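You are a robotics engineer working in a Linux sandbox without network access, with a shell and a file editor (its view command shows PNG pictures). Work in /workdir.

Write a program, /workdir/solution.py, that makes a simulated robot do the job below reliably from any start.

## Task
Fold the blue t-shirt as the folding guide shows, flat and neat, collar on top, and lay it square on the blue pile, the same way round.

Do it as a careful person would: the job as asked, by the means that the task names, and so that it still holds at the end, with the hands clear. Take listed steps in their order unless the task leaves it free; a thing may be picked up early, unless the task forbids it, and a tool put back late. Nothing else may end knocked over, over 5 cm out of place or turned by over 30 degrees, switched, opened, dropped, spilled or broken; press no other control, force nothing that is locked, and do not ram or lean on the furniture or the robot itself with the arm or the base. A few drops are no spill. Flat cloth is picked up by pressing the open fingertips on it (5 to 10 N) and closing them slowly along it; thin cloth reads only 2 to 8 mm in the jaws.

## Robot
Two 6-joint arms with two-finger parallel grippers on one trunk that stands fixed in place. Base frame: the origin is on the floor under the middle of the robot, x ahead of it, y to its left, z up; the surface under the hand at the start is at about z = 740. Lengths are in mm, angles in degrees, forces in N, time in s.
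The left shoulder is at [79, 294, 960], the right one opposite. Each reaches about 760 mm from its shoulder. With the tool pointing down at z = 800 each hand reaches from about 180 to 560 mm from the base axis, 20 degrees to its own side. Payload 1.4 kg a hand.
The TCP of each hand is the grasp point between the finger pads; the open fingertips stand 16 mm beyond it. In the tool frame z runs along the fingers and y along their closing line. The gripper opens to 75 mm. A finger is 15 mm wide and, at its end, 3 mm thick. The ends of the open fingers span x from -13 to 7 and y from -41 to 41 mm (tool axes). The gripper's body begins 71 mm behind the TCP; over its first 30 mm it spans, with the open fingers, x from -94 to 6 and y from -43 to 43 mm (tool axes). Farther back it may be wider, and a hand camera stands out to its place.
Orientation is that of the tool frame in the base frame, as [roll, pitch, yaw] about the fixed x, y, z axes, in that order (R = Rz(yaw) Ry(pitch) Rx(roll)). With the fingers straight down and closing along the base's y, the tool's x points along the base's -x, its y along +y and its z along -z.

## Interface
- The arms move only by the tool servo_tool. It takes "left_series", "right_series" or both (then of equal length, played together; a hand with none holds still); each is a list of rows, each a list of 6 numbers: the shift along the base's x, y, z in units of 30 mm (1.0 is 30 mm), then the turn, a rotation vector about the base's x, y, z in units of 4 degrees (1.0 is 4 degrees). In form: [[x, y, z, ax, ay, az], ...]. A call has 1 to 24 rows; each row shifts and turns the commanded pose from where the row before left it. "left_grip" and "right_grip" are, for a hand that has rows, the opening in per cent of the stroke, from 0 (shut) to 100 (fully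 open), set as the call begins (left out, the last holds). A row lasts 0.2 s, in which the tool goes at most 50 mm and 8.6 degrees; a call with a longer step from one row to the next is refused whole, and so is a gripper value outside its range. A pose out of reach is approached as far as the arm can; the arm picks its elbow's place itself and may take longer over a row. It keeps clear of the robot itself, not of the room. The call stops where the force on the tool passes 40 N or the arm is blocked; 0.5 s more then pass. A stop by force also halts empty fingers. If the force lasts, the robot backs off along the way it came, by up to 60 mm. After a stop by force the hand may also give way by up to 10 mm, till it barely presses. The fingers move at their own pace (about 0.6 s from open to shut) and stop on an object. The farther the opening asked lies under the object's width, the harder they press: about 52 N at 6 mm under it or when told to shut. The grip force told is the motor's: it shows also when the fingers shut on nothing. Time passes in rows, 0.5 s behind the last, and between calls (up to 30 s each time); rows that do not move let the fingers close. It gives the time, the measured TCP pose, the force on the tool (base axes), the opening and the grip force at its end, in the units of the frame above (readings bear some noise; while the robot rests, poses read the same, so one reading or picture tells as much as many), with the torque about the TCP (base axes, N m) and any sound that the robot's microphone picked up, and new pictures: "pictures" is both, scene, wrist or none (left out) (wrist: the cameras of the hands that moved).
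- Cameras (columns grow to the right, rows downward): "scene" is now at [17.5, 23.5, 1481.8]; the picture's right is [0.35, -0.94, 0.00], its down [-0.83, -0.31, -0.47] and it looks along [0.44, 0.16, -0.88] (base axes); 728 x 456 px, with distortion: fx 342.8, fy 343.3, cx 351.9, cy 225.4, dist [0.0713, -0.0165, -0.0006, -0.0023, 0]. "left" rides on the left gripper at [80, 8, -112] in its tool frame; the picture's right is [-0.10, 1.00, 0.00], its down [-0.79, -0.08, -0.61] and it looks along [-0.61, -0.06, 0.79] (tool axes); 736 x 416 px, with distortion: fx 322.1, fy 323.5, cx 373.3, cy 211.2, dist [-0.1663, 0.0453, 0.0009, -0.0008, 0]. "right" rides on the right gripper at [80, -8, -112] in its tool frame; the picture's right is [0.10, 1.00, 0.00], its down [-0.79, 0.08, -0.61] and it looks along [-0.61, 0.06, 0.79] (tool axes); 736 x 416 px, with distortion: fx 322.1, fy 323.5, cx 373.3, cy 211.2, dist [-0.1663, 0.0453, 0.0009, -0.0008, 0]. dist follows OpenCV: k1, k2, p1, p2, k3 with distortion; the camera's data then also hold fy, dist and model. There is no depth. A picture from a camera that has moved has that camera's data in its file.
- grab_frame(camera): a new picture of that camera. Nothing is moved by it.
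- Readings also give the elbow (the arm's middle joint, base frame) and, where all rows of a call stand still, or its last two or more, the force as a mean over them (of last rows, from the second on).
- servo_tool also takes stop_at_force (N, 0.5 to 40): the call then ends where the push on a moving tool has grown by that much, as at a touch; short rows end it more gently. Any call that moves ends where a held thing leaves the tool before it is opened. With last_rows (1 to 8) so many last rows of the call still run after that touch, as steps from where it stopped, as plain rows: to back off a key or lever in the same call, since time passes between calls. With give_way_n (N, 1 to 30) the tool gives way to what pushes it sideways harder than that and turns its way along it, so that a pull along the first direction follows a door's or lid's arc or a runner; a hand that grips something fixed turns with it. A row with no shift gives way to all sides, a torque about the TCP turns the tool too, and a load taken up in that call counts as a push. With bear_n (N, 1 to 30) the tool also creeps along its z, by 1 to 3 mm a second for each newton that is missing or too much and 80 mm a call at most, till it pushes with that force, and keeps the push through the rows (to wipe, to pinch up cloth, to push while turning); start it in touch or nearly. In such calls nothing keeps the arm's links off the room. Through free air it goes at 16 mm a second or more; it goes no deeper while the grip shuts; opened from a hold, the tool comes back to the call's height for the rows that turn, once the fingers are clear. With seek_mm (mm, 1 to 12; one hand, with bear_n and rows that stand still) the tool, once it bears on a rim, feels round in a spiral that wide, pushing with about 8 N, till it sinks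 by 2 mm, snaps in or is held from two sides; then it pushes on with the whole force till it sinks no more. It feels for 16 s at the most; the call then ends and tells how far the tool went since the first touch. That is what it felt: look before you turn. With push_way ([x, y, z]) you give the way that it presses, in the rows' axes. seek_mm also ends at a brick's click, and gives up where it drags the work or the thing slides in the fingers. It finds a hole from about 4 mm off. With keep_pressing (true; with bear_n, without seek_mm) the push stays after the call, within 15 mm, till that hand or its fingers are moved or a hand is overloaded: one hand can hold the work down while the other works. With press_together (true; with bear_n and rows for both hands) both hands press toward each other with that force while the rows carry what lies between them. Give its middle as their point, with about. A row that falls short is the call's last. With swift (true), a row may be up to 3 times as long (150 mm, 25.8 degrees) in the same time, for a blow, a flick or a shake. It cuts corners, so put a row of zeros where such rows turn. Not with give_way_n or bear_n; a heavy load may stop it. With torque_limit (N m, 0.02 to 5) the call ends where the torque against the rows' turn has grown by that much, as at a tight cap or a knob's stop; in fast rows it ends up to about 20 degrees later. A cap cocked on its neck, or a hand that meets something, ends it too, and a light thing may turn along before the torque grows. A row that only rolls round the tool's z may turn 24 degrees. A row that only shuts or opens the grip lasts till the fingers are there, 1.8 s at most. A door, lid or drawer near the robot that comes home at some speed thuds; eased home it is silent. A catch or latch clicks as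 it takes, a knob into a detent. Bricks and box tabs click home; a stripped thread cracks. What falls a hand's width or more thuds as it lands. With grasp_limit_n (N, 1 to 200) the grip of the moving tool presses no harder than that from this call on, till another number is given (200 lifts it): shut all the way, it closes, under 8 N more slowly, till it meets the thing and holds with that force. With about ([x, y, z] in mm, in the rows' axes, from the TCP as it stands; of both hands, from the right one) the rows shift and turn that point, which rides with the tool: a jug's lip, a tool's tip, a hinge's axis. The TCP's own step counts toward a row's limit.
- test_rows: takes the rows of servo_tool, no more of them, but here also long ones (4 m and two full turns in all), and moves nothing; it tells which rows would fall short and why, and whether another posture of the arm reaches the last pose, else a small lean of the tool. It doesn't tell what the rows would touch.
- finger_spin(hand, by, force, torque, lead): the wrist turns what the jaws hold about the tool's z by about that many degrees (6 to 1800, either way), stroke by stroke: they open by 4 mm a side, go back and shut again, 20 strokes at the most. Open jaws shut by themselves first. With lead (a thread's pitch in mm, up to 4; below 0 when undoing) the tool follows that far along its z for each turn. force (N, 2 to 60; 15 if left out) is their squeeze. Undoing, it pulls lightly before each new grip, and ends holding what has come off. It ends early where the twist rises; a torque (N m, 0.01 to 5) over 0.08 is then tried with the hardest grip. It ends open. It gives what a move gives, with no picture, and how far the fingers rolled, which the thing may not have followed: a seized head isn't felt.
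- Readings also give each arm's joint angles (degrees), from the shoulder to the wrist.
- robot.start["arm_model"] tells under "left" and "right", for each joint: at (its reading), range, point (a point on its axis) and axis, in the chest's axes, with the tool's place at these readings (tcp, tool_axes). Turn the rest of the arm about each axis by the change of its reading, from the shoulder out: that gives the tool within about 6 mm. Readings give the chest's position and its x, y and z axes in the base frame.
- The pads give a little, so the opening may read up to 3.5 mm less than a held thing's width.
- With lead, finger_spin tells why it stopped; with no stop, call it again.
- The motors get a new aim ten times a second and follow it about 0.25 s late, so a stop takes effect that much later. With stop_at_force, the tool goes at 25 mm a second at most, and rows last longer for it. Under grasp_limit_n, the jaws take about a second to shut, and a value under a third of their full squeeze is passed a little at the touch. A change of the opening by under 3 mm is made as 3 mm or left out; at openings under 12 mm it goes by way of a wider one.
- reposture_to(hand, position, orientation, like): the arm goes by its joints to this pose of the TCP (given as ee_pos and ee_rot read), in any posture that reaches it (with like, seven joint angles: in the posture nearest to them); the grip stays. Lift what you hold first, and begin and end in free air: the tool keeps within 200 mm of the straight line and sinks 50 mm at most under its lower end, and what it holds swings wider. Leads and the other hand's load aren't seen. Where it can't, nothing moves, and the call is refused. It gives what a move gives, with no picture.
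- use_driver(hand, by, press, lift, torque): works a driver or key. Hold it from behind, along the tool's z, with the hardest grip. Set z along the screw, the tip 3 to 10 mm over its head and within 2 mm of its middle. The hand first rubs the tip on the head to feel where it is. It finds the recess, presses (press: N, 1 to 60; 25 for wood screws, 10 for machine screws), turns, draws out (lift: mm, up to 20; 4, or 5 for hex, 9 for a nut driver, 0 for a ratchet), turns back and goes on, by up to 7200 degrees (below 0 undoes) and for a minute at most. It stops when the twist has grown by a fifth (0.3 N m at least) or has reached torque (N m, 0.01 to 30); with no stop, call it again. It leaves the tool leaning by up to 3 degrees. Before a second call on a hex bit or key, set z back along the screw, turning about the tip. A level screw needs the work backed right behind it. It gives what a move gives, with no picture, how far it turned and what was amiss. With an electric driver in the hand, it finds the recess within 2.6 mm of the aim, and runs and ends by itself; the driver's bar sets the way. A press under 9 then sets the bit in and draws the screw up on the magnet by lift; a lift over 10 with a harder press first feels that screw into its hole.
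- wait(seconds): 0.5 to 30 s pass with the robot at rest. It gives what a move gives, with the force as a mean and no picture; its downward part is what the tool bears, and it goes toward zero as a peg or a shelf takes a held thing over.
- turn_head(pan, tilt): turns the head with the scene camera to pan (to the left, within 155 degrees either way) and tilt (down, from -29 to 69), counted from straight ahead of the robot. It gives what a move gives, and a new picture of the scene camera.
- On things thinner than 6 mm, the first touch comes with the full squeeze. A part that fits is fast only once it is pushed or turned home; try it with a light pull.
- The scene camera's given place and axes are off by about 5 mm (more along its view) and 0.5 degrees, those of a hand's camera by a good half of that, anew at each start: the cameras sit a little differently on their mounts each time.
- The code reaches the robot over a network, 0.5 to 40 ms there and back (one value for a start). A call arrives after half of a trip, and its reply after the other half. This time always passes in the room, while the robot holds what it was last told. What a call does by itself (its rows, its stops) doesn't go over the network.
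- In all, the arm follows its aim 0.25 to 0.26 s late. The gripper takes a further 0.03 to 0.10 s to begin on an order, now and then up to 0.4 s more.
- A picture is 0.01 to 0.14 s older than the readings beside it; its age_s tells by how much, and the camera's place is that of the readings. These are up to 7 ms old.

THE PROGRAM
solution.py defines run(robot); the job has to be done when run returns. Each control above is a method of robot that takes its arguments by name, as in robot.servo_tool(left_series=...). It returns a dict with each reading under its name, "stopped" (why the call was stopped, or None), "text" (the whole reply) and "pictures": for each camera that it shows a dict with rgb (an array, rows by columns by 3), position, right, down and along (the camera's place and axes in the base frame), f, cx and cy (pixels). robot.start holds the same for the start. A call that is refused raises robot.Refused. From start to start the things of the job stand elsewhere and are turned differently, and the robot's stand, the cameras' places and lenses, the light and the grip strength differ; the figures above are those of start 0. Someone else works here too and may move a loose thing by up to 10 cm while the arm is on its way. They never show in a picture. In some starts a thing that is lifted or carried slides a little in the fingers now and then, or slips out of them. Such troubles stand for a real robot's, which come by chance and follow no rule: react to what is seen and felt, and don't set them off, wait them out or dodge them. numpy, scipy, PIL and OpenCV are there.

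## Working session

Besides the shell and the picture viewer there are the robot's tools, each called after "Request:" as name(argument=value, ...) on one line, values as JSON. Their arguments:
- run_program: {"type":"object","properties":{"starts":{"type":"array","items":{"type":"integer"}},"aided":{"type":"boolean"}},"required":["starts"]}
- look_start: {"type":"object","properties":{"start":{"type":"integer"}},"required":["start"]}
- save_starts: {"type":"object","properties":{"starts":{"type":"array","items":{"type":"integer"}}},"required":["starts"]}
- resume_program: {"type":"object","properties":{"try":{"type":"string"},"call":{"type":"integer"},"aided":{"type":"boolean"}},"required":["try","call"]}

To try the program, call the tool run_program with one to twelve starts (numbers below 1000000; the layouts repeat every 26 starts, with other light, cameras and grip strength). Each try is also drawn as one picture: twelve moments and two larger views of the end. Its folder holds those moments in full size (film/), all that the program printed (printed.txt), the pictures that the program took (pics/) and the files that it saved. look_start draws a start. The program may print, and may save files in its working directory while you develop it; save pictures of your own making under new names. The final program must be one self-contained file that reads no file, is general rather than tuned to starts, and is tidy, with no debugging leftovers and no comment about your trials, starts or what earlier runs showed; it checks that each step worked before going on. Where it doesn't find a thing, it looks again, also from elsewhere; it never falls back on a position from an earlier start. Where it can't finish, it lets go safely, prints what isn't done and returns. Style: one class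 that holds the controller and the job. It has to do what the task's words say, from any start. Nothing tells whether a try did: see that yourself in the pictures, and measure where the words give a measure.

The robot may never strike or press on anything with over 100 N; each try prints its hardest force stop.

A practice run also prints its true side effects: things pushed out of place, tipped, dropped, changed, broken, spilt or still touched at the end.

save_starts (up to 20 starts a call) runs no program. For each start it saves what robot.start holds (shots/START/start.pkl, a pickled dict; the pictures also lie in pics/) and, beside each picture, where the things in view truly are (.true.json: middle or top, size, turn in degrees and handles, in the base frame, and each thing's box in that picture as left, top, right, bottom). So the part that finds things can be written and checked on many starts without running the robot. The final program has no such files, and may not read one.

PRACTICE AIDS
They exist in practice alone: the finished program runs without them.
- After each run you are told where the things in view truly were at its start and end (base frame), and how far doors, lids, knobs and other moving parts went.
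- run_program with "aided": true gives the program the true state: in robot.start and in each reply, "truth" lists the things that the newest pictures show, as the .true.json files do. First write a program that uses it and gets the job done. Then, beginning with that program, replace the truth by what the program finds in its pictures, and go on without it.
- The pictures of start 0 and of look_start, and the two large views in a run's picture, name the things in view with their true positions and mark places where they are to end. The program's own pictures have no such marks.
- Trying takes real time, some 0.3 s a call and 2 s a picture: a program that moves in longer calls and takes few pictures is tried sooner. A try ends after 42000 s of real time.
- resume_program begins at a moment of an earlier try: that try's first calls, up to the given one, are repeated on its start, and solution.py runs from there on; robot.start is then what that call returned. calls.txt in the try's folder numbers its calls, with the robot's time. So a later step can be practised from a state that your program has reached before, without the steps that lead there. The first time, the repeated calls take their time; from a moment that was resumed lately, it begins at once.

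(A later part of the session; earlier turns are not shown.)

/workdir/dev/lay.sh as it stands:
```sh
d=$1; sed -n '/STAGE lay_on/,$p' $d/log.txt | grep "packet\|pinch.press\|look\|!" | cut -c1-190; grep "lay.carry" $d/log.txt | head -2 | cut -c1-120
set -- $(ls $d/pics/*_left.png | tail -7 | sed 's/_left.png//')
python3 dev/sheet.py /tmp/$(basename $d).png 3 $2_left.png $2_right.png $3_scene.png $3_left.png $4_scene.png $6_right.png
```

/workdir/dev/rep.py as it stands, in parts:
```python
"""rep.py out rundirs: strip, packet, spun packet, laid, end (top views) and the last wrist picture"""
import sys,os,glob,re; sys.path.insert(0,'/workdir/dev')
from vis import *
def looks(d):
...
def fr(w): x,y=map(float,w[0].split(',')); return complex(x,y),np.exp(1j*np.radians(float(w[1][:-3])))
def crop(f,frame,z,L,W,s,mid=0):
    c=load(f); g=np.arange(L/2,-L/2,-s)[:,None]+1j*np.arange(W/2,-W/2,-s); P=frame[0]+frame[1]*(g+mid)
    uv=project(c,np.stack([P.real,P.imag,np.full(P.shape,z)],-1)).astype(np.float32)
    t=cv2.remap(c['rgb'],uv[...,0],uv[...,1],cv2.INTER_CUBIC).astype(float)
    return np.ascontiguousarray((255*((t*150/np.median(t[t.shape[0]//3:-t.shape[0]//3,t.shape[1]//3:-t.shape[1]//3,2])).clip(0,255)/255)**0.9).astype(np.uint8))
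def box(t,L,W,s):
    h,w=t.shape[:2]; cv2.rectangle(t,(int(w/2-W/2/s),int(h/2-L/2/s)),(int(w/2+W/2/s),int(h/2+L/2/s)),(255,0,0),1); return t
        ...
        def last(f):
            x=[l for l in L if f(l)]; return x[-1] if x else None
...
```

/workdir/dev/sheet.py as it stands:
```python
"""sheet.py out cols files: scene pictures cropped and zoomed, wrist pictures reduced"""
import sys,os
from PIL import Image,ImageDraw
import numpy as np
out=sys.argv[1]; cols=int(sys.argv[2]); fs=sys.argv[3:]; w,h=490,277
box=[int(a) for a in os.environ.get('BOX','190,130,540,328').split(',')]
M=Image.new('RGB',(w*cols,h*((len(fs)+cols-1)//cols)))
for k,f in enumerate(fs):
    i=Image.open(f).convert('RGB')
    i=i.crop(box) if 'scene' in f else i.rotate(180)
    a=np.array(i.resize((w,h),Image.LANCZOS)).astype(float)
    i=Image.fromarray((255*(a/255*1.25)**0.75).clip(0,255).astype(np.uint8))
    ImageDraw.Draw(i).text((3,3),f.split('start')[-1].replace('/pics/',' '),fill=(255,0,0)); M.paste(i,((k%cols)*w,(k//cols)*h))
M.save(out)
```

```bash
cd /workdir; python3 dev/rep.py /tmp/a.png runs/056_start{622,605,625}; grep -h " ! \|stopped" runs/056*/log.txt | cut -c1-220; for s in 622 605 625 615 618 623; do echo == $s; sed -n '/STAGE turn_round/,$p' runs/056_start$s/log.txt | grep "STAGE\|^pile\|^packet\|pinch.press" | sed 's/.*pinch.press.* w /w /; s/ call.*//;s/STAGE //' | uniq | tr '\n' '|'; echo; done
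```

```text
60 pinch l t 95.4 [229.8 109.2 823.4] off [-0.5  0.3 41.4] F [0.8, -1.0, -0.8] cop - w 41.8 stopped in row 18 (right hand): the arm was blocked (arm near the robot's body); the commanded pose is now the 
60 pinch r t 95.4 [231.5 -16.1 827.9] off [ 1.7 -1.  45.9] F [0.5, 0.8, -0.5] cop - w 42.0 stopped in row 18 (right hand): the arm was blocked (arm near the robot's body); the commanded pose is now the 
   ! right hand out of reach, approached as far as the arm can: row 1 (row 1: the arm can't take that pose from this posture; short by 0.0 mm and 3.0 degrees)
   ! right hand out of reach, approached as far as the arm can: row 1 (row 1: joint 6 at its end (1 is at the shoulder); short by 8.0 mm and 1.0 degrees)
FAILED the hands were stopped while carrying the shirt
72 pinch l t 115.7 [250.7  70.2 769.1] off [ 5.  10.1 -2.5] F [0.5, -0.1, 5.1] cop -39 w 35.7 stopped in row 2 (left hand): the force on the tool passed its limit at 40 N (the readings are from after the  
72 pinch r t 115.7 [271.9 -65.  769.7] off [5.  2.7 2.2] F [0.1, 0.9, -1.4] cop - w 36.0 stopped in row 2 (left hand): the force on the tool passed its limit at 40 N (the readings are from after the  
78 pinch l t 127.4 [244.3  55.8 771.2] off [-2.6 -0.7  8.1] F [0.2, 1.0, 5.9] cop -36 w 41.7 stopped in row 2 (left hand): the force on the tool passed its limit at 40 N (the readings are from after the  
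78 pinch r t 127.4 [268.8 -72.  770.9] off [ 0.3 -1.5  9.1] F [-0.5, 0.5, -1.4] cop - w 42.2 stopped in row 2 (left hand): the force on the tool passed its limit at 40 N (the readings are from after the  
   ! left hand out of reach, approached as far as the arm can: row 2 (row 2: the arm can't take that pose from this posture; short by 1.0 mm and 0.0 degrees)
== 622
turn_round|pile 329,-427 -9deg|packet 353,167 156deg (225+181j)|pile 329,-427 -9deg|packet 334,126 177deg (226+180j)|shift_pile|pile 353,-198 -2deg|lay_on_pile|pile 354,-200 2deg|packet 334,125 177deg (226+180j)|w 5.0  |w 6.4  |pile 359,-206 15deg|shift_pile|pile 367,-443 11deg|pile 367,-435 17deg|pile 334,-444 14deg|
== 605
turn_round|pile 368,-349 -14deg|packet 315,145 -172deg (218+180j)|shift_pile|pile 371,-184 10deg|pile 372,-189 9deg|pile 370,-172 9deg|pile 372,-184 4deg|lay_on_pile|pile 372,-184 3deg|packet 315,145 -172deg (218+180j)|w 4.2  |w 6.6  |pile 396,-200 -6deg|shift_pile|pile 356,-366 -40deg|pile 367,-358 -39deg|pile 372,-352 -39deg|pile 359,-361 -45deg|pile 363,-357 -46deg|pile 364,-354 -48deg|
== 625
turn_round|pile 440,-237 4deg|packet 345,124 163deg (218+184j)|shift_pile|pile 428,-184 10deg|lay_on_pile|pile 428,-184 10deg|packet 345,124 163deg (219+184j)|w 6.5  |w 7.4  |pile 457,-179 9deg|shift_pile|pile 464,-213 3deg|
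== 615
turn_round|pile 327,-275 6deg|packet 337,111 162deg (221+206j)|shift_pile|pile 321,-199 6deg|lay_on_pile|pile 321,-199 6deg|packet 337,111 162deg (221+206j)|w 5.7  |w 3.0  |pile 321,-199 6deg|packet 327,117 162deg (217+206j)|w 6.1  |w 3.8  |
== 618
turn_round|pile 305,-321 13deg|packet 335,109 180deg (222+187j)|shift_pile|pile 296,-203 7deg|lay_on_pile|pile 296,-203 7deg|packet 335,109 180deg (222+187j)|w 5.3  |w 4.6  |
== 623
turn_round|pile 323,-273 6deg|packet 339,131 156deg (220+182j)|pile 323,-273 6deg|packet 335,132 159deg (216+183j)|shift_pile|pile 311,-194 15deg|lay_on_pile|pile 311,-194 15deg|packet 335,132 158deg (216+183j)|w 6.6  |w 4.6  |
```

View /tmp/a.png

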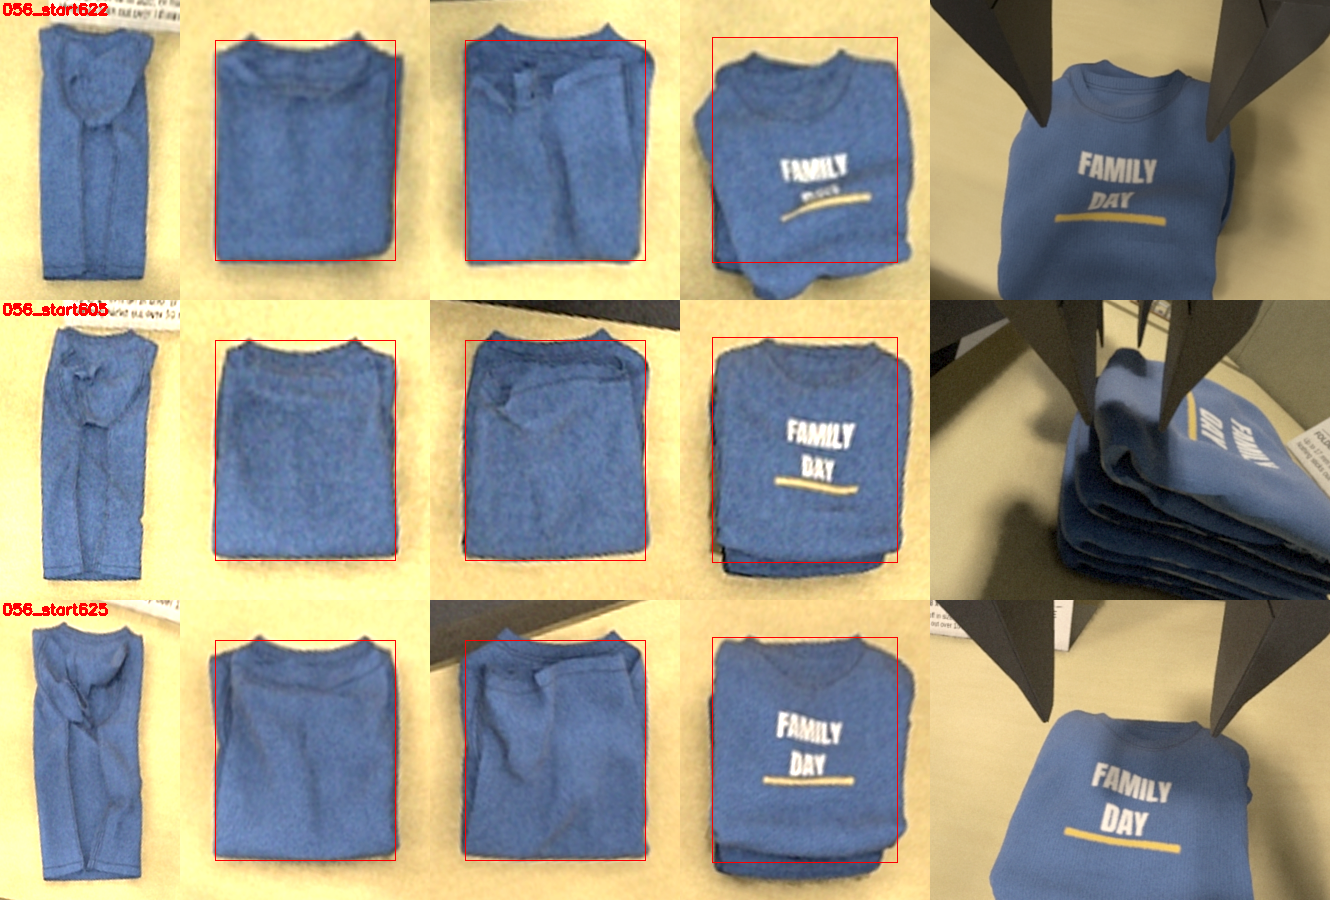

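```bash
cd /workdir; grep "lay_on_pile\." runs/056_start622/log.txt | cut -c1-130; set -- $(ls runs/056_start622/pics/*_left.png | tail -3 | sed 's/_left.png//'); a="$2_left.png $2_right.png $2_scene.png $3_left.png $3_right.png $3_scene.png"; set -- $(ls runs/056_start615/pics/*_left.png | tail -3 | sed 's/_left.png//'); python3 dev/sheet.py /tmp/a.png 3 $a $3_left.png $3_right.png $3_scene.png; sed -n '/STAGE fold_hem/,$p' runs/056_start609/log.txt | grep -v " park \| look \|let_go" | cut -c1-125
```

```text
115 lay_on_pile.carry l t 179.2 [ 386.   201.5 1070.9] off [-1.4  0.5 -2.3] F [2.0, -0.9, 0.4] cop - w 4.2  
115 lay_on_pile.carry r t 179.2 [ 376.    42.4 1069.8] off [-4.1 -0.2 -3.4] F [-4.3, -2.2, -3.5] cop - w 5.6  
117 lay_on_pile.carry l t 185.6 [ 263.1 -125.2  833.2] off [-1.8  0.7 -1.2] F [0.2, -0.8, 2.6] cop - w 4.2  
117 lay_on_pile.carry r t 185.6 [ 266.6 -284.3  831.5] off [-3.9 -2.  -2.9] F [1.4, -1.0, 2.0] cop - w 5.6  
118 lay_on_pile.stay l t 186.5 [ 263.4 -124.5  833.1] off [-1.5  1.4 -1.3] F [-0.2, 0.6, 0.4] cop - w 32.2  
118 lay_on_pile.stay r t 186.5 [ 266.1 -283.4  831. ] off [-4.4 -1.1 -3.4] F [1.1, -0.4, 0.6] cop - w 32.5  
119 lay_on_pile.carry l t 187.4 [ 249.  -125.   840.9] off [-0.9  1.4 -3.5] F [0.7, -1.1, -1.8] cop - w 32.2  
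119 lay_on_pile.carry r t 187.4 [ 252.8 -285.4  840.9] off [-2.7 -2.5 -3.5] F [1.9, 0.2, 0.8] cop - w 32.5  
STAGE fold_hem call 50 real 627
51 pinch l t 81.0 [236.3 111.9 780.5] off [ 1.1  0.5 -2.4] F [-0.1, -0.4, 1.1] cop - w 35.8  
51 pinch r t 81.0 [234.2 -14.1 781.5] off [ 0.7 -1.6 -1.4] F [-0.2, -0.6, 1.7] cop - w 36.0  
locate left (-9-4j) 0.95 offset [11. -3. -4.]
locate right (-21+4j) 0.87 offset [10.  -7.  -0.5]
52 pinch l t 82.0 [234.3 110.7 766.9] off [-0.3 -0.5 -1.4] F [0.4, 0.4, 1.0] cop - w 35.8  
52 pinch r t 82.0 [235.9 -12.6 767.7] off [ 2.7 -0.9  0.4] F [1.5, -3.5, 15.8] cop 30 w 35.8  
53 touch l t 82.7 [234.8 110.6 763.5] off [ 0.2 -0.6 -1.8] F [0.0, 0.0, 2.5] cop - w 35.8  
54 touch l t 83.4 [234.8 110.3 762.1] off [ 0.2 -0.9 -0.3] F [-1.1, 5.3, 17.9] cop -23 w 35.8  
locate left (-0+4j) 0.95 offset [ 2.  -7.  -0.8]
locate right (-3-0j) 1.0 offset [-11.   -3.    8.3]
55 pinch.press l t 84.7 [254.9 102.1 758.9] off [ 2.4 -4.9  0.8] F [-2.0, 2.1, 12.6] cop -7 w 2.8  
55 pinch.press r t 84.7 [240.6 -15.1 756.7] off [-13.5  -3.1  -0.7] F [-4.8, -1.9, 6.9] cop -4 w 0.0  
pile 410,-309 9deg
shirt 225,46 -0deg 0.79 ([0, 67, 75, 81, 87, 91, 94, 95, 100], [0, 77, 82, 86, 89, 91, 91, 96, 95])
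60 pinch l t 95.4 [229.8 109.2 823.4] off [-0.5  0.3 41.4] F [0.8, -1.0, -0.8] cop - w 41.8 stopped in row 18 (right hand): t
60 pinch r t 95.4 [231.5 -16.1 827.9] off [ 1.7 -1.  45.9] F [0.5, 0.8, -0.5] cop - w 42.0 stopped in row 18 (right hand): th
pile 410,-308 7deg
shirt 225,46 -0deg 0.79 ([0, 67, 75, 81, 87, 91, 94, 95, 100], [0, 77, 82, 86, 89, 91, 91, 96, 95])
65 pinch l t 105.5 [237.1 109.8 784.5] off [0.4 1.  0.8] F [-0.6, -0.4, 1.6] cop - w 44.8  
65 pinch r t 105.5 [237.4 -16.1 785.4] off [ 1.2 -0.9  1.7] F [0.4, 0.6, 2.4] cop - w 45.0  
locate left (-0+2j) 0.96 offset [ 2.  -3.  -0.8]
locate right (2+2j) 0.99 offset [-14.   -3.    8.3]
66 pinch l t 106.3 [236.  109.6 767. ] off [-0.4  1.2  1. ] F [0.0, -0.3, 1.9] cop - w 44.8  
66 pinch r t 106.3 [236.5 -16.6 766. ] off [ 0.9 -1.9  1. ] F [0.0, 0.1, 1.5] cop - w 45.0  
67 touch l t 107.0 [236.  109.8 764.2] off [-0.4  1.4  1.2] F [-1.2, -1.0, 1.8] cop - w 44.8  
67 touch r t 107.0 [236.1 -17.  762.9] off [ 0.5 -2.3  0.9] F [-0.6, -0.6, 2.3] cop - w 45.0  
68 touch l t 107.7 [236.5 109.7 760.5] off [0.1 1.3 0.5] F [-0.2, -0.4, 2.1] cop - w 44.8  
68 touch r t 107.7 [235.6 -16.8 759.8] off [ 0.  -2.1  0.7] F [-0.5, 1.0, 1.2] cop - w 45.0  
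69 touch l t 108.4 [236.3 108.8 758.2] off [-0.1  0.4  1.2] F [-1.0, 3.7, 9.1] cop -9 w 44.8  
69 touch r t 108.4 [236.4 -15.7 757.9] off [ 0.8 -1.   1.8] F [-1.0, 0.1, 3.3] cop - w 45.0  
70 touch r t 109.2 [236.1 -15.4 757. ] off [ 0.5 -0.7  3.4] F [-2.4, -4.3, 16.0] cop 1 w 44.8  
locate left (-0-1j) 0.97 offset [ 2.  -1.  -2.3]
locate right (1+2j) 1.0 offset [-12.   -1.    5.6]
71 pinch.press l t 110.5 [260.4 106.1 760.3] off [ 2.  -3.2  2.5] F [-0.7, 0.5, 1.3] cop - w 1.8  
71 pinch.press r t 110.5 [258.  -14.4 761.1] off [1.4 2.4 5.5] F [-1.5, -1.4, 6.4] cop -4 w 0.0  
pile 409,-308 7deg
shirt 225,45 -0deg 0.74 ([0, 62, 74, 82, 88, 91, 94, 95, 100], [0, 76, 82, 87, 88, 91, 91, 96, 96])
FAILED the hem cannot be taken
```

View /tmp/a.png

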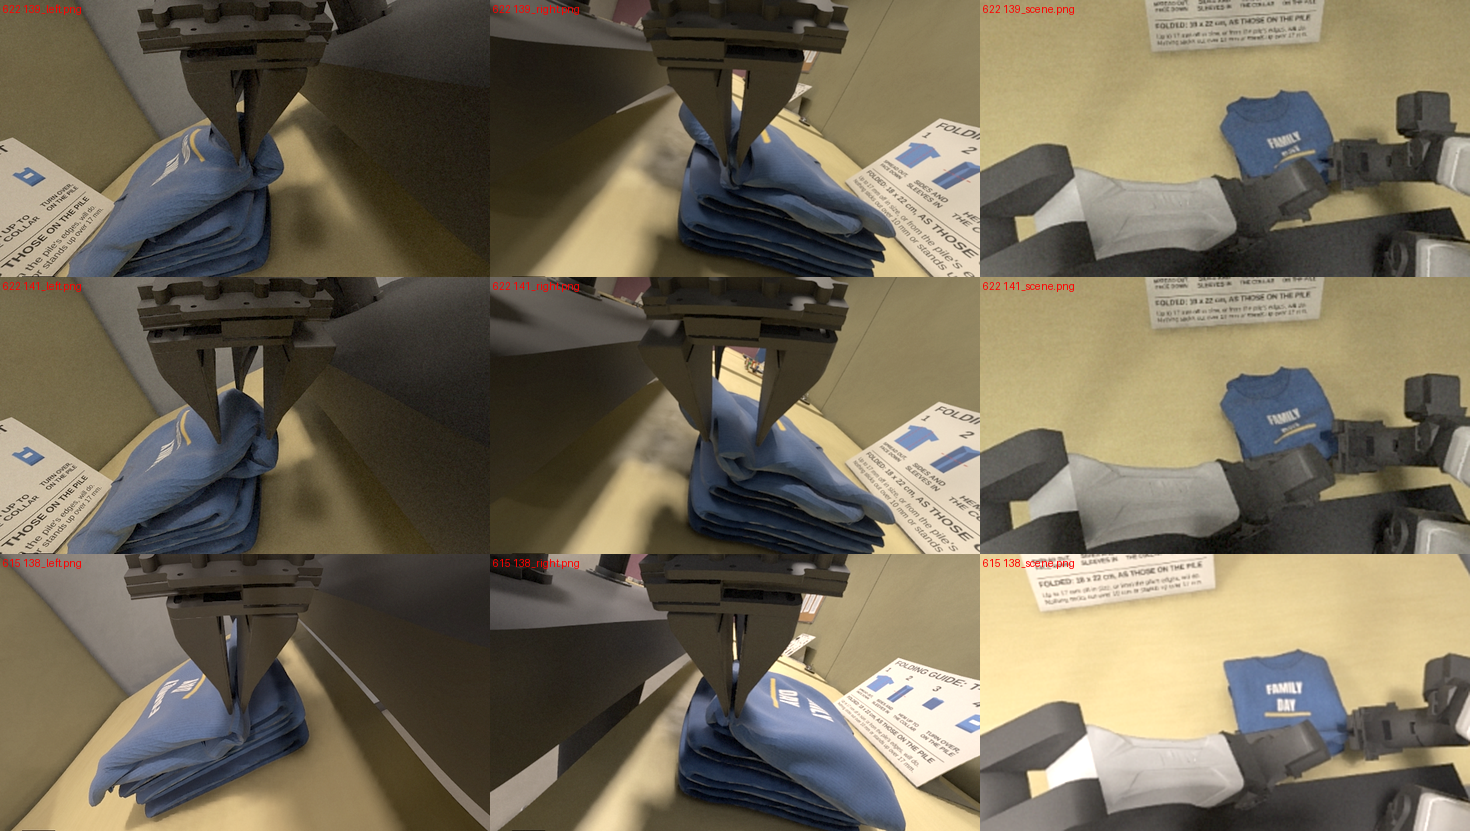

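```bash
cd /workdir; set -- $(ls runs/056_start622/pics/*_left.png | tail -5 | sed 's/_left.png//'); a="$1_left.png $2_left.png $3_left.png"; set -- $(ls runs/056_start609/pics/*_right.png | tail -5 | sed 's/_right.png//'); python3 dev/sheet.py /tmp/a.png 3 $a $1_right.png $2_right.png $2_left.png $4_right.png $5_right.png $5_left.png; sed -n '/STAGE lay_on/,/take_fold/p' runs/056_start622/log.txt | grep  " l t\|locate l" | cut -c1-125; for s in 052_start{622,605,609,610,623,618} 056_start{622,605,623,618,625,615}; do echo -n "$s: "; sed -n '/STAGE fold_hem/,/STAGE turn/p' runs/$s/log.txt | grep pinch.press | sed 's/.*F \[//' | tr '\n' '|'; echo; done
```

```text
110 pinch l t 172.4 [444.9 192.4 786.5] off [0.4 2.5 3.1] F [-0.2, 0.2, 1.1] cop - w 44.2  
locate left (-24-22j) 0.87 offset [ 8.  10.  -4.3]
111 pinch l t 173.4 [447.4 195.2 764.5] off [3.1 6.6 1.2] F [4.0, 2.7, 4.1] cop 12 w 44.2  
112 touch l t 174.1 [447.2 194.8 764. ] off [2.9 6.2 3. ] F [2.9, 3.7, 8.8] cop 20 w 44.0  
locate left (-0+4j) 0.96 offset [-16.  -12.    0.2]
113 pinch.press l t 175.4 [425.6 185.4 758.7] off [ 2.7 -0.4  5.2] F [-0.2, 1.5, 6.4] cop 7 w 5.0  
114 take_fold.carry l t 176.5 [418.  193.7 781.8] off [-1.5  1.1 -2.1] F [3.5, 1.1, -0.8] cop - w 4.2  
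052_start622: -0.9, 1.2, 5.3] cop -1 w 2.8  |-1.1, -0.5, 10.3] cop 1 w 2.2  |
052_start605: -4.7, 3.6, 16.9] cop 1 w 2.9  |-1.1, -1.8, 6.6] cop 8 w 2.9  |
052_start609: -3.9, 2.8, 15.8] cop 0 w 3.0  |-1.4, -2.2, 12.6] cop 6 w 2.8  |
052_start610: -2.0, 1.3, 6.2] cop 13 w 2.9  |-2.6, -1.5, 8.0] cop -6 w 3.6  |
052_start623: -3.0, 1.3, 10.2] cop 10 w 3.1  |-1.5, 0.8, 5.6] cop 1 w 2.6  |
052_start618: -3.1, 1.4, 13.5] cop 5 w 3.2  |-2.0, -1.7, 9.2] cop 2 w 2.5  |
056_start622: -1.0, 0.8, 9.0] cop 0 w 2.8  |-2.7, -2.8, 8.7] cop 1 w 2.2  |
056_start605: -1.8, 1.9, 10.3] cop 3 w 3.5  |-0.8, -1.2, 9.6] cop 1 w 3.1  |
056_start623: -1.3, 2.5, 15.2] cop 1 w 3.2  |-0.3, -0.5, 1.0] cop - w 2.6  |
056_start618: -4.2, 1.0, 11.7] cop 8 w 3.0  |-2.1, -1.7, 9.2] cop -4 w 3.5  |
056_start625: -3.6, 3.1, 15.1] cop 0 w 3.4  |-3.1, -0.9, 5.0] cop -29 w 3.1  |
056_start615: -1.1, -0.3, 8.1] cop -1 w 3.8  |-2.3, -2.9, 9.8] cop -10 w 3.0  |
```

View /tmp/a.png

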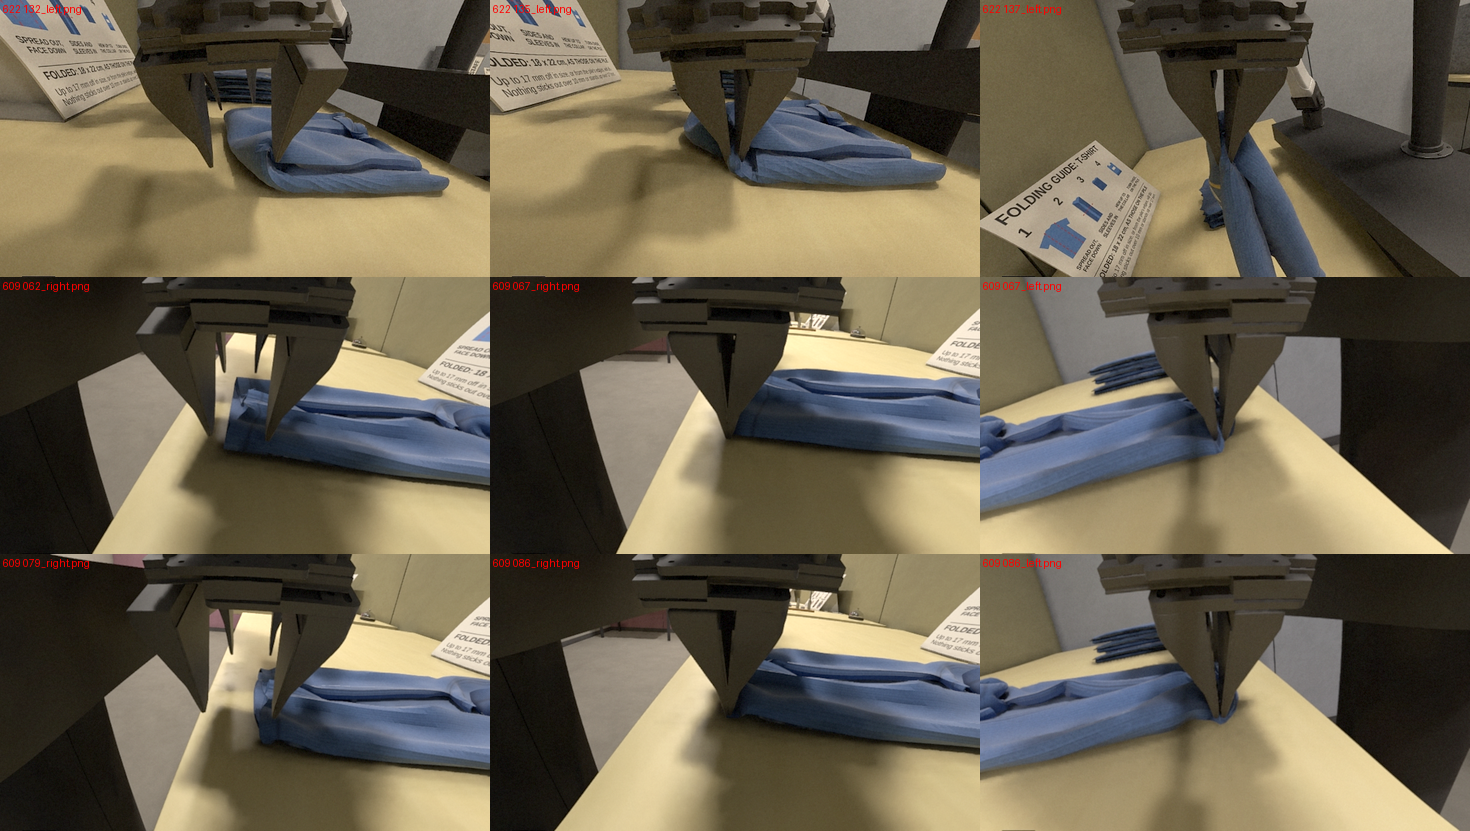

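```bash
cd /workdir; cat > dev/pinches.py <<'E'
import sys,re,glob,numpy as np
T={}
for d in sys.argv[1:]:
    st=None; last={}; k=0
    for l in open(d+'/log.txt'):
        w=l.split()
        if w[0]=='STAGE': st=w[1]; k={'l':0,'r':0}
        m=re.match(r'\d+ (\S+) ([lr]) t \S+ \[(.*?)\] off \[(.*?)\] F \[(.*?)\] cop (\S+) w (\S+)(.*)',l)
        if not m: continue
        tag,h,p,off,F,cop,wd,rest=m.groups(); p=np.array(p.split(),float); F=np.array(F.split(','),float); off=np.array(off.split(),float)
        if tag in('pinch','touch'): last[h]=(p,F,cop)
        if tag=='pinch.press':
            k[h]+=1; sg={'l':1,'r':-1}[h]*(-1 if st=='fold_hem' else 1)
            c=last[h][2]; c=sg*int(c) if c!='-' else 0
            T.setdefault(st,[]).append((c,'%s%s%d F%.0f c%d dz%.0f F%.0f w%s%s'%(d[-3:],h,k[h],last[h][1][2],c,p[2]-last[h][0][2],F[2],wd,'!' if 'stop' in rest else '')))
for st,v in T.items(): print(st,len(v)); print(' | '.join(x for _,x in sorted(v)))
E
python3 dev/pinches.py runs/052_* runs/056_* | head -6
```

```text
fold_corner 34
618r2 F7 c-23 dz1 F10 w2.3 | 622r2 F8 c-20 dz0 F9 w2.2 | 605l2 F10 c-15 dz2 F7 w2.9 | 623r2 F9 c5 dz10 F9 w2.9 | 623r1 F11 c7 dz2 F7 w3.2 | 610l2 F11 c8 dz2 F8 w2.4 | 618r2 F8 c9 dz0 F12 w1.6 | 622l1 F10 c15 dz-2 F5 w2.0 | 622r1 F9 c15 dz0 F5 w0.0 | 609l1 F9 c16 dz-0 F4 w1.6 | 618r1 F6 c17 dz-2 F10 w0.0 | 609l1 F8 c18 dz-1 F4 w1.6 | 625l1 F10 c18 dz0 F5 w1.9 | 605l1 F12 c19 dz-2 F4 w1.8 | 618l1 F8 c19 dz-2 F5 w2.3 | 623l1 F5 c19 dz1 F9 w2.6 | 610l1 F8 c20 dz-3 F6 w0.0 | 618l1 F8 c20 dz-3 F13 w2.1 | 622l1 F11 c21 dz-1 F5 w2.0 | 605r1 F7 c22 dz-0 F9 w2.0 | 622r1 F10 c22 dz1 F2 w1.4 | 624l1 F9 c22 dz1 F8 w1.7 | 605l1 F10 c23 dz-2 F6 w0.9 | 605r1 F6 c23 dz-1 F6 w2.0 | 609r1 F6 c23 dz-0 F10 w2.2 | 609r1 F7 c23 dz1 F7 w2.0 | 623l1 F8 c23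 dz1 F8 w2.7 | 610r1 F10 c24 dz0 F10 w2.2 | 618r1 F7 c24 dz-1 F8 w0.0 | 624r1 F11 c24 dz-0 F4 w1.7 | 615r1 F7 c25 dz-1 F5 w1.9 | 625r1 F7 c25 dz-1 F7 w2.2 | 615l1 F9 c27 dz1 F7 w1.5 | 623r1 F11 c74 dz-14 F-1 w0.0
fold_sleeve 29
622r1 F5 c-24 dz2 F8 w2.2 | 605l1 F7 c-21 dz1 F9 w2.0 | 605r1 F8 c-21 dz1 F10 w2.0 | 622l1 F8 c-21 dz4 F8 w2.2 | 622l1 F8 c-17 dz4 F10 w2.2 | 618l1 F6 c-16 dz2 F6 w2.1 | 624l1 F6 c-15 dz-9 F7 w2.1 | 610r1 F7 c-14 dz-3 F7 w2.0 | 605r1 F5 c-13 dz-0 F9 w1.8 | 605l1 F6 c-11 dz2 F7 w2.0 | 618r2 F10 c-11 dz1 F7 w1.6 | 623r1 F6 c-11 dz1 F10 w2.2 | 609l1 F10 c-10 dz3 F7 w2.0 | 615r1 F9 c-10 dz-1 F7 w1.9 | 624l2 F6 c-10 dz-3 F8 w1.5 | 625l1 F9 c-9 dz0 F9 w1.6 | 618l1 F8 c-8 dz3 F8 w2.3 | 623l1 F6 c-8 dz-3 F9 w1.9 | 609l1 F6 c-7 dz3 F6 w1.8 | 623l1 F6 c-7 dz-4 F8 w1.5 | 625r1 F7 c-7 dz2 F7 w1.9 | 609r1 F7 c-6 dz-1 F6 w2.0 | 622r1 F5 c-3 dz1 F7 w2.0 | 615l1 F7 c-2 dz-3 F8 w1.5 | 618r1 F10 c-2 dz1 F8 w1.2 | 618r1 F6 c-2 dz-0 F3 w0.9 | 623r1 F6 c-2 dz1 F9 w2.6 | 609r1 F6 c5 dz-2 F5 w1.8 | 610l1 F6 c7 dz5 F10 w2.2
fold_hem 28
623l1 F9 c-21 dz0 F15 w3.2 | 618r1 F6 c-17 dz-2 F9 w3.5 | 622r1 F8 c-12 dz-5 F10 w2.2 | 622r1 F10 c-5 dz-5 F9 w2.2 | 609r2 F16 c1 dz4 F6 w0.0 | 623l1 F10 c2 dz1 F10 w3.1 | 615r1 F7 c8 dz0 F10 w3.0 | 609l2 F9 c9 dz2 F1 w1.8 | 623r1 F10 c9 dz1 F6 w2.6 | 615l1 F11 c10 dz1 F8 w3.8 | 605r1 F7 c12 dz-2 F10 w3.1 | 618l1 F11 c12 dz-2 F12 w3.0 | 625l1 F15 c12 dz1 F15 w3.4 | 618r1 F13 c13 dz4 F9 w2.5 | 622l1 F7 c13 dz-1 F9 w2.8 | 610r1 F10 c14 dz1 F8 w3.6 | 622l1 F12 c15 dz-0 F5 w2.8 | 605r1 F11 c16 dz-3 F7 w2.9 | 610l1 F17 c17 dz3 F6 w2.9 | 625r1 F7 c17 dz-1 F5 w3.1 | 605l1 F17 c20 dz-4 F17 w2.9 | 618l1 F7 c20 dz-2 F14 w3.2 | 609l1 F12 c21 dz-3 F16 w3.0 | 623r1 F7 c22 dz-1 F1 w2.6 | 605l1 F12 c23 dz-4 F10 w3.5 | 609l1 F18 c23 dz-3 F13 w2.8 | 609r1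 F11 c24 dz-8 F13 w2.8 | 609r1 F16 c30 dz-11 F7 w0.0
```

```bash
cd /workdir; sed -n '/STAGE fold_hem/,/^79/p' runs/056_start623/log.txt | grep " l t\|locate l" | grep -v "park\|let_go" | cut -c1-110; echo;  sed -n '/STAGE shift_pile/,$p' runs/056_start605/log.txt | grep "shift_pile\|^pile\| touch r\| look " | sed 's/look.*PILE//' | cut -c1-110 | grep -v "\[\]"
```

```text
71 pinch l t 114.5 [249.8  61.5 777.2] off [ 2.7  0.9 -5.7] F [0.2, -0.3, 1.2] cop - w 35.7  
locate left (-9-21j) 0.9 offset [-6.  -8.   0.6]
72 pinch l t 115.7 [250.7  70.2 769.1] off [ 5.  10.1 -2.5] F [0.5, -0.1, 5.1] cop -39 w 35.7 stopped in row 2
77 pinch l t 126.3 [245.2  56.4 783.8] off [-1.2 -0.1  1.8] F [-0.9, -0.2, 1.6] cop - w 41.7  
locate left (1-0j) 0.95 offset [-15.  -29.    0.6]
78 pinch l t 127.4 [244.3  55.8 771.2] off [-2.6 -0.7  8.1] F [0.2, 1.0, 5.9] cop -36 w 41.7 stopped in row 2 

STAGE shift_pile call 81 real 1270
82 shift_pile r t 137.4 [ 369.8 -487.9  764.4] off [-0.9 -1.2  0.7] F [-0.5, 0.3, 1.2] cop - w 74.8  
83 touch r t 138.2 [ 369.6 -487.5  760.2] off [-1.1 -0.8 -0.5] F [-0.4, 1.8, 1.0] cop - w 74.8  
84 touch r t 138.9 [ 369.7 -487.9  758. ] off [-1.  -1.2  0.3] F [-1.0, 0.0, 0.9] cop - w 74.8  
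85 touch r t 139.6 [ 369.7 -488.   756.5] off [-1.  -1.3  1.8] F [-1.7, -1.4, 5.3] cop -38 w 74.6  
86 shift_pile r t 144.1 [ 398.9 -309.8  883.2] off [ 0.2 -0.7 -2.5] F [0.0, 0.1, -1.5] cop - w 74.8  
pile 371,-184 10deg
89 shift_pile r t 151.5 [348.6 -52.8 763.8] off [-1.   1.4  0.1] F [0.0, 0.4, 1.1] cop - w 74.8  
90 touch r t 152.2 [347.6 -53.6 760.9] off [-2.   0.6  0.2] F [-0.5, -0.3, 1.0] cop - w 74.8  
91 touch r t 152.9 [347.8 -53.8 759.4] off [-1.8  0.4  1.7] F [0.1, 0.3, 4.9] cop 32 w 74.6  
92 touch r t 153.7 [347.7 -53.6 759. ] off [-1.9  0.6  3.4] F [-0.8, 0.4, 7.4] cop 25 w 74.6  
93 shift_pile r t 156.6 [352.9 -76.5 883.2] off [-0.3 -0.6 -2.5] F [1.7, 2.2, -1.2] cop - w 74.8  
pile 372,-189 9deg
96 shift_pile r t 164.0 [ 393.5 -320.5  764.3] off [ 0.6 -0.5  0.6] F [-1.7, 0.9, 0.8] cop - w 74.8  
97 touch r t 164.7 [ 392.8 -320.2  760.8] off [-0.1 -0.2  0.1] F [-0.2, -1.0, 1.6] cop - w 74.8  
98 touch r t 165.4 [ 392.9 -320.5  758.3] off [ 0.  -0.5  0.6] F [-0.2, 0.6, 0.1] cop - w 74.8  
99 touch r t 166.1 [ 392.9 -320.6  755.7] off [ 0.  -0.6  1. ] F [0.0, -0.7, 1.9] cop - w 74.6  
100 touch r t 166.8 [ 393.1 -320.4  755.3] off [ 0.2 -0.4  3.6] F [2.9, -2.3, 10.6] cop -42 w 74.6  
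101 shift_pile r t 169.7 [ 388.6 -298.2  883.7] off [-0.9  0.1 -1.9] F [0.1, 0.7, -0.9] cop - w 74.8  
pile 370,-172 9deg
104 shift_pile r t 177.1 [367.8 -38.4 765.4] off [-1.6  0.6  1.7] F [-0.1, -0.5, 1.5] cop - w 74.8  
105 touch r t 177.8 [366.9 -38.5 761.1] off [-2.5  0.5  0.4] F [-1.5, -2.2, 0.5] cop - w 74.8  
106 touch r t 178.6 [367.8 -38.6 759.7] off [-1.6  0.4  2. ] F [-0.1, 0.9, 6.0] cop 39 w 74.6  
107 shift_pile r t 181.7 [368.6 -71.  882.4] off [-0.5 -0.1 -3.3] F [0.2, 0.4, -0.7] cop - w 74.8  
pile 372,-184 4deg
pile 372,-184 3deg
113 touch r t 192.2 [426.7  80.3 762. ] off [-0.7 -1.1 -0.1] F [-2.5, -1.4, 1.4] cop - w 43.8  
114 touch r t 192.9 [426.8  81.4 760.8] off [-0.6  0.   1.7] F [0.2, 0.0, 1.8] cop - w 43.8  
115 touch r t 193.8 [427.2  81.3 759.8] off [-0.2 -0.1  3.7] F [3.0, 0.9, 5.1] cop -10 w 43.6  
pile 396,-200 -6deg
STAGE shift_pile call 124 real 1772
125 shift_pile r t 216.0 [401.9 -68.9 759.8] off [ 0.  -1.4 -3.9] F [-4.0, -2.9, 0.6] cop - w 75.0  
126 touch r t 216.8 [401.8 -68.5 759. ] off [-0.1 -1.  -1.7] F [-1.8, -2.6, 5.2] cop 45 w 74.8  
127 shift_pile r t 221.4 [ 429.8 -256.5  876.6] off [-0.7 -0.2 -9. ] F [0.4, -0.9, -1.9] cop - w 75.0  
129  [([351.0, -345.0], -120.0), ([349.0, -349.0], -119.0), ([353.0, -351.0], -119.0)]
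pile 356,-366 -40deg
130 shift_pile r t 228.3 [ 276.7 -477.   758.9] off [-3.  -2.3 -4.8] F [-1.6, 0.6, 2.1] cop - w 75.0  
131 touch r t 229.0 [ 276.8 -476.9  756.3] off [-2.9 -2.2 -4.4] F [-2.7, -0.7, 4.1] cop -35 w 75.0  
132 touch r t 229.7 [ 276.9 -476.5  755.8] off [-2.8 -1.8 -2.6] F [-2.3, -3.1, 11.1] cop -36 w 75.0  
133 shift_pile r t 232.8 [ 309.4 -459.1  878.1] off [-1.7 -1.5 -7.6] F [0.0, -0.2, -0.8] cop - w 75.0  
135  [([361.0, -337.0], -119.0), ([359.0, -341.0], -117.0), ([364.0, -342.0], -118.0)]
pile 367,-358 -39deg
136 shift_pile r t 239.8 [ 282.5 -463.1  759.4] off [-1.3 -1.8 -4.3] F [0.0, -0.6, 1.0] cop - w 75.0  
137 touch r t 240.5 [ 281.9 -462.7  756.1] off [-1.9 -1.4 -4.6] F [-1.6, -0.3, 3.3] cop - w 75.0  
138 touch r t 241.2 [ 282.1 -462.5  755.7] off [-1.7 -1.2 -2.4] F [-3.3, -2.2, 11.7] cop -37 w 74.8  
139 shift_pile r t 244.2 [ 297.  -445.5  878.4] off [-0.7 -1.3 -7.2] F [0.3, 0.1, -2.1] cop - w 75.0  
141  [([367.0, -332.0], -120.0), ([365.0, -335.0], -119.0), ([370.0, -337.0], -119.0)]
pile 372,-352 -39deg
142 shift_pile r t 251.1 [ 457.7 -249.8  760. ] off [ 0.7  1.  -3.7] F [-1.7, -0.7, 0.9] cop - w 75.0  
143 touch r t 251.8 [ 457.5 -250.1  757.5] off [ 0.5  0.7 -3.2] F [2.6, 2.1, 4.6] cop -27 w 74.8  
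144 touch r t 252.5 [ 457.6 -250.1  757.1] off [ 0.6  0.7 -1.4] F [4.8, 2.5, 7.8] cop 41 w 74.8  
145 shift_pile r t 255.4 [ 441.9 -268.7  878.4] off [-1.1 -1.  -7.2] F [-0.7, -0.4, -1.4] cop - w 75.0  
147  [([356.0, -339.0], -126.0), ([353.0, -343.0], -124.0), ([357.0, -346.0], -125.0)]
pile 359,-361 -45deg
148 shift_pile r t 263.1 [ 284.9 -478.8  759.4] off [-0.9 -3.4 -4.3] F [-0.8, 0.6, 2.1] cop - w 75.0  
149 touch r t 263.8 [ 283.9 -478.1  756.5] off [-1.9 -2.7 -4.2] F [0.3, 0.8, 0.3] cop - w 75.0  
150 touch r t 264.5 [ 283.9 -477.5  755.7] off [-1.9 -2.1 -2. ] F [-2.2, -1.1, 9.0] cop -35 w 75.0  
151 shift_pile r t 267.6 [ 310.2 -460.9  879.2] off [-1.  -1.3 -6.5] F [0.4, -0.1, -1.3] cop - w 75.0  
153  [([360.0, -334.0], -126.0), ([357.0, -338.0], -125.0), ([361.0, -340.0], -125.0)]
pile 363,-357 -46deg
154 shift_pile r t 276.2 [ 283.7 -467.8  759.7] off [-0.7 -2.  -4. ] F [-0.9, -0.9, 1.3] cop - w 75.0  
155 touch r t 276.9 [ 283.5 -467.2  756.6] off [-0.9 -1.4 -4.1] F [-1.2, -1.7, 0.5] cop - w 75.0  
156 touch r t 277.6 [ 283.6 -467.4  755.5] off [-0.8 -1.6 -2.2] F [-4.1, -3.0, 10.2] cop -28 w 75.0  
157 shift_pile r t 280.5 [ 305.5 -455.2  880. ] off [ 0.1 -1.2 -5.7] F [-1.0, 1.1, -1.2] cop - w 75.0  
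159  [([362.0, -332.0], -127.0), ([359.0, -336.0], -126.0), ([363.0, -338.0], -126.0)]
pile 364,-354 -48deg
```

```bash
cd /workdir; cat > dev/strips.py <<'E'
import sys; sys.path.insert(0,'/workdir/dev')
from rep import *
al=[]
for d in sys.argv[2:]:
    L=[l for l in looks(d) if 'shirt' in l and l['stage']=='fold_sleeve']
    if not L: continue
    l=L[-1]; t=box(crop(l['f'],fr(l['shirt']),745,490,245,1.17,220),445,180,1.17); cv2.putText(t,d.split('runs/')[-1].replace('start',''),(2,14),0,0.5,(255,0,0),2); al.append(t)
    txt=open(d+'/log.txt').read().split('STAGE make_room')[1]
    print(d[-12:],re.findall(r'^shirt (.*)',txt,re.M)[-1].replace(', ',' '),re.findall(r"top_z': (\d+)",txt)[-1])
while len(al)%7: al.append(al[0]*0)
Image.fromarray(np.vstack([np.hstack(al[i:i+7]) for i in range(0,len(al),7)])).save(sys.argv[1])
E
python3 dev/strips.py /tmp/a.png runs/052_* runs/056_*
```

```text
052_start605 247,61 5deg 0.74 ([79 82 86 86 86 88 89 87 88] [84 86 88 89 89 92 91 88 94]) 776
052_start609 242,50 -1deg 0.74 ([79 84 86 90 91 91 92 88 92] [86 86 87 89 93 94 96 95 95]) 781
052_start610 262,4 16deg 0.77 ([75 78 81 81 81 82 82 83 82] [77 80 84 85 87 89 86 97 95]) 784
052_start618 246,90 10deg 0.84 ([75 79 83 86 87 87 86 84 78] [97 98 96 97 95 94 92 95 90]) 791
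052_start622 238,-19 -1deg 0.58 ([78 82 85 87 88 87 83 79 69] [87 91 94 96 96 97 98 94 103]) 775
052_start623 240,-2 8deg 0.75 ([73 78 83 89 91 96 99 101 99] [69 72 74 75 76 74 85 93 99]) 781
056_start605 250,58 6deg 0.66 ([78 81 80 81 82 81 79 74 62] [85 86 85 90 92 94 98 100 111]) 781
056_start609 229,49 -1deg 0.81 ([57 68 73 79 85 89 93 95 100] [0 78 82 86 86 90 89 96 96]) 785
056_start615 235,145 1deg 0.57 ([80 86 96 104 107 109 110 112 108] [90 91 94 93 94 95 92 87 98]) 784
056_start618 246,90 10deg 0.81 ([77 79 80 81 81 77 72 83 90] [86 90 94 96 100 102 99 107 108]) 785
056_start622 240,-19 -1deg 0.76 ([79 82 83 83 84 85 83 80 84] [89 93 93 96 96 95 94 90 105]) 770
056_start623 242,-11 11deg 0.59 ([78 81 85 89 89 89 84 77 63] [66 69 71 74 81 88 97 106 113]) 782
056_start624 327,130 -5deg 0.71 ([78 83 86 90 94 97 97 104 104] [81 82 84 86 96 190 211 165 109]) 781
056_start625 297,59 14deg 0.73 ([80 83 86 90 93 93 93 90 94] [85 84 87 85 82 82 86 91 91]) 794
```

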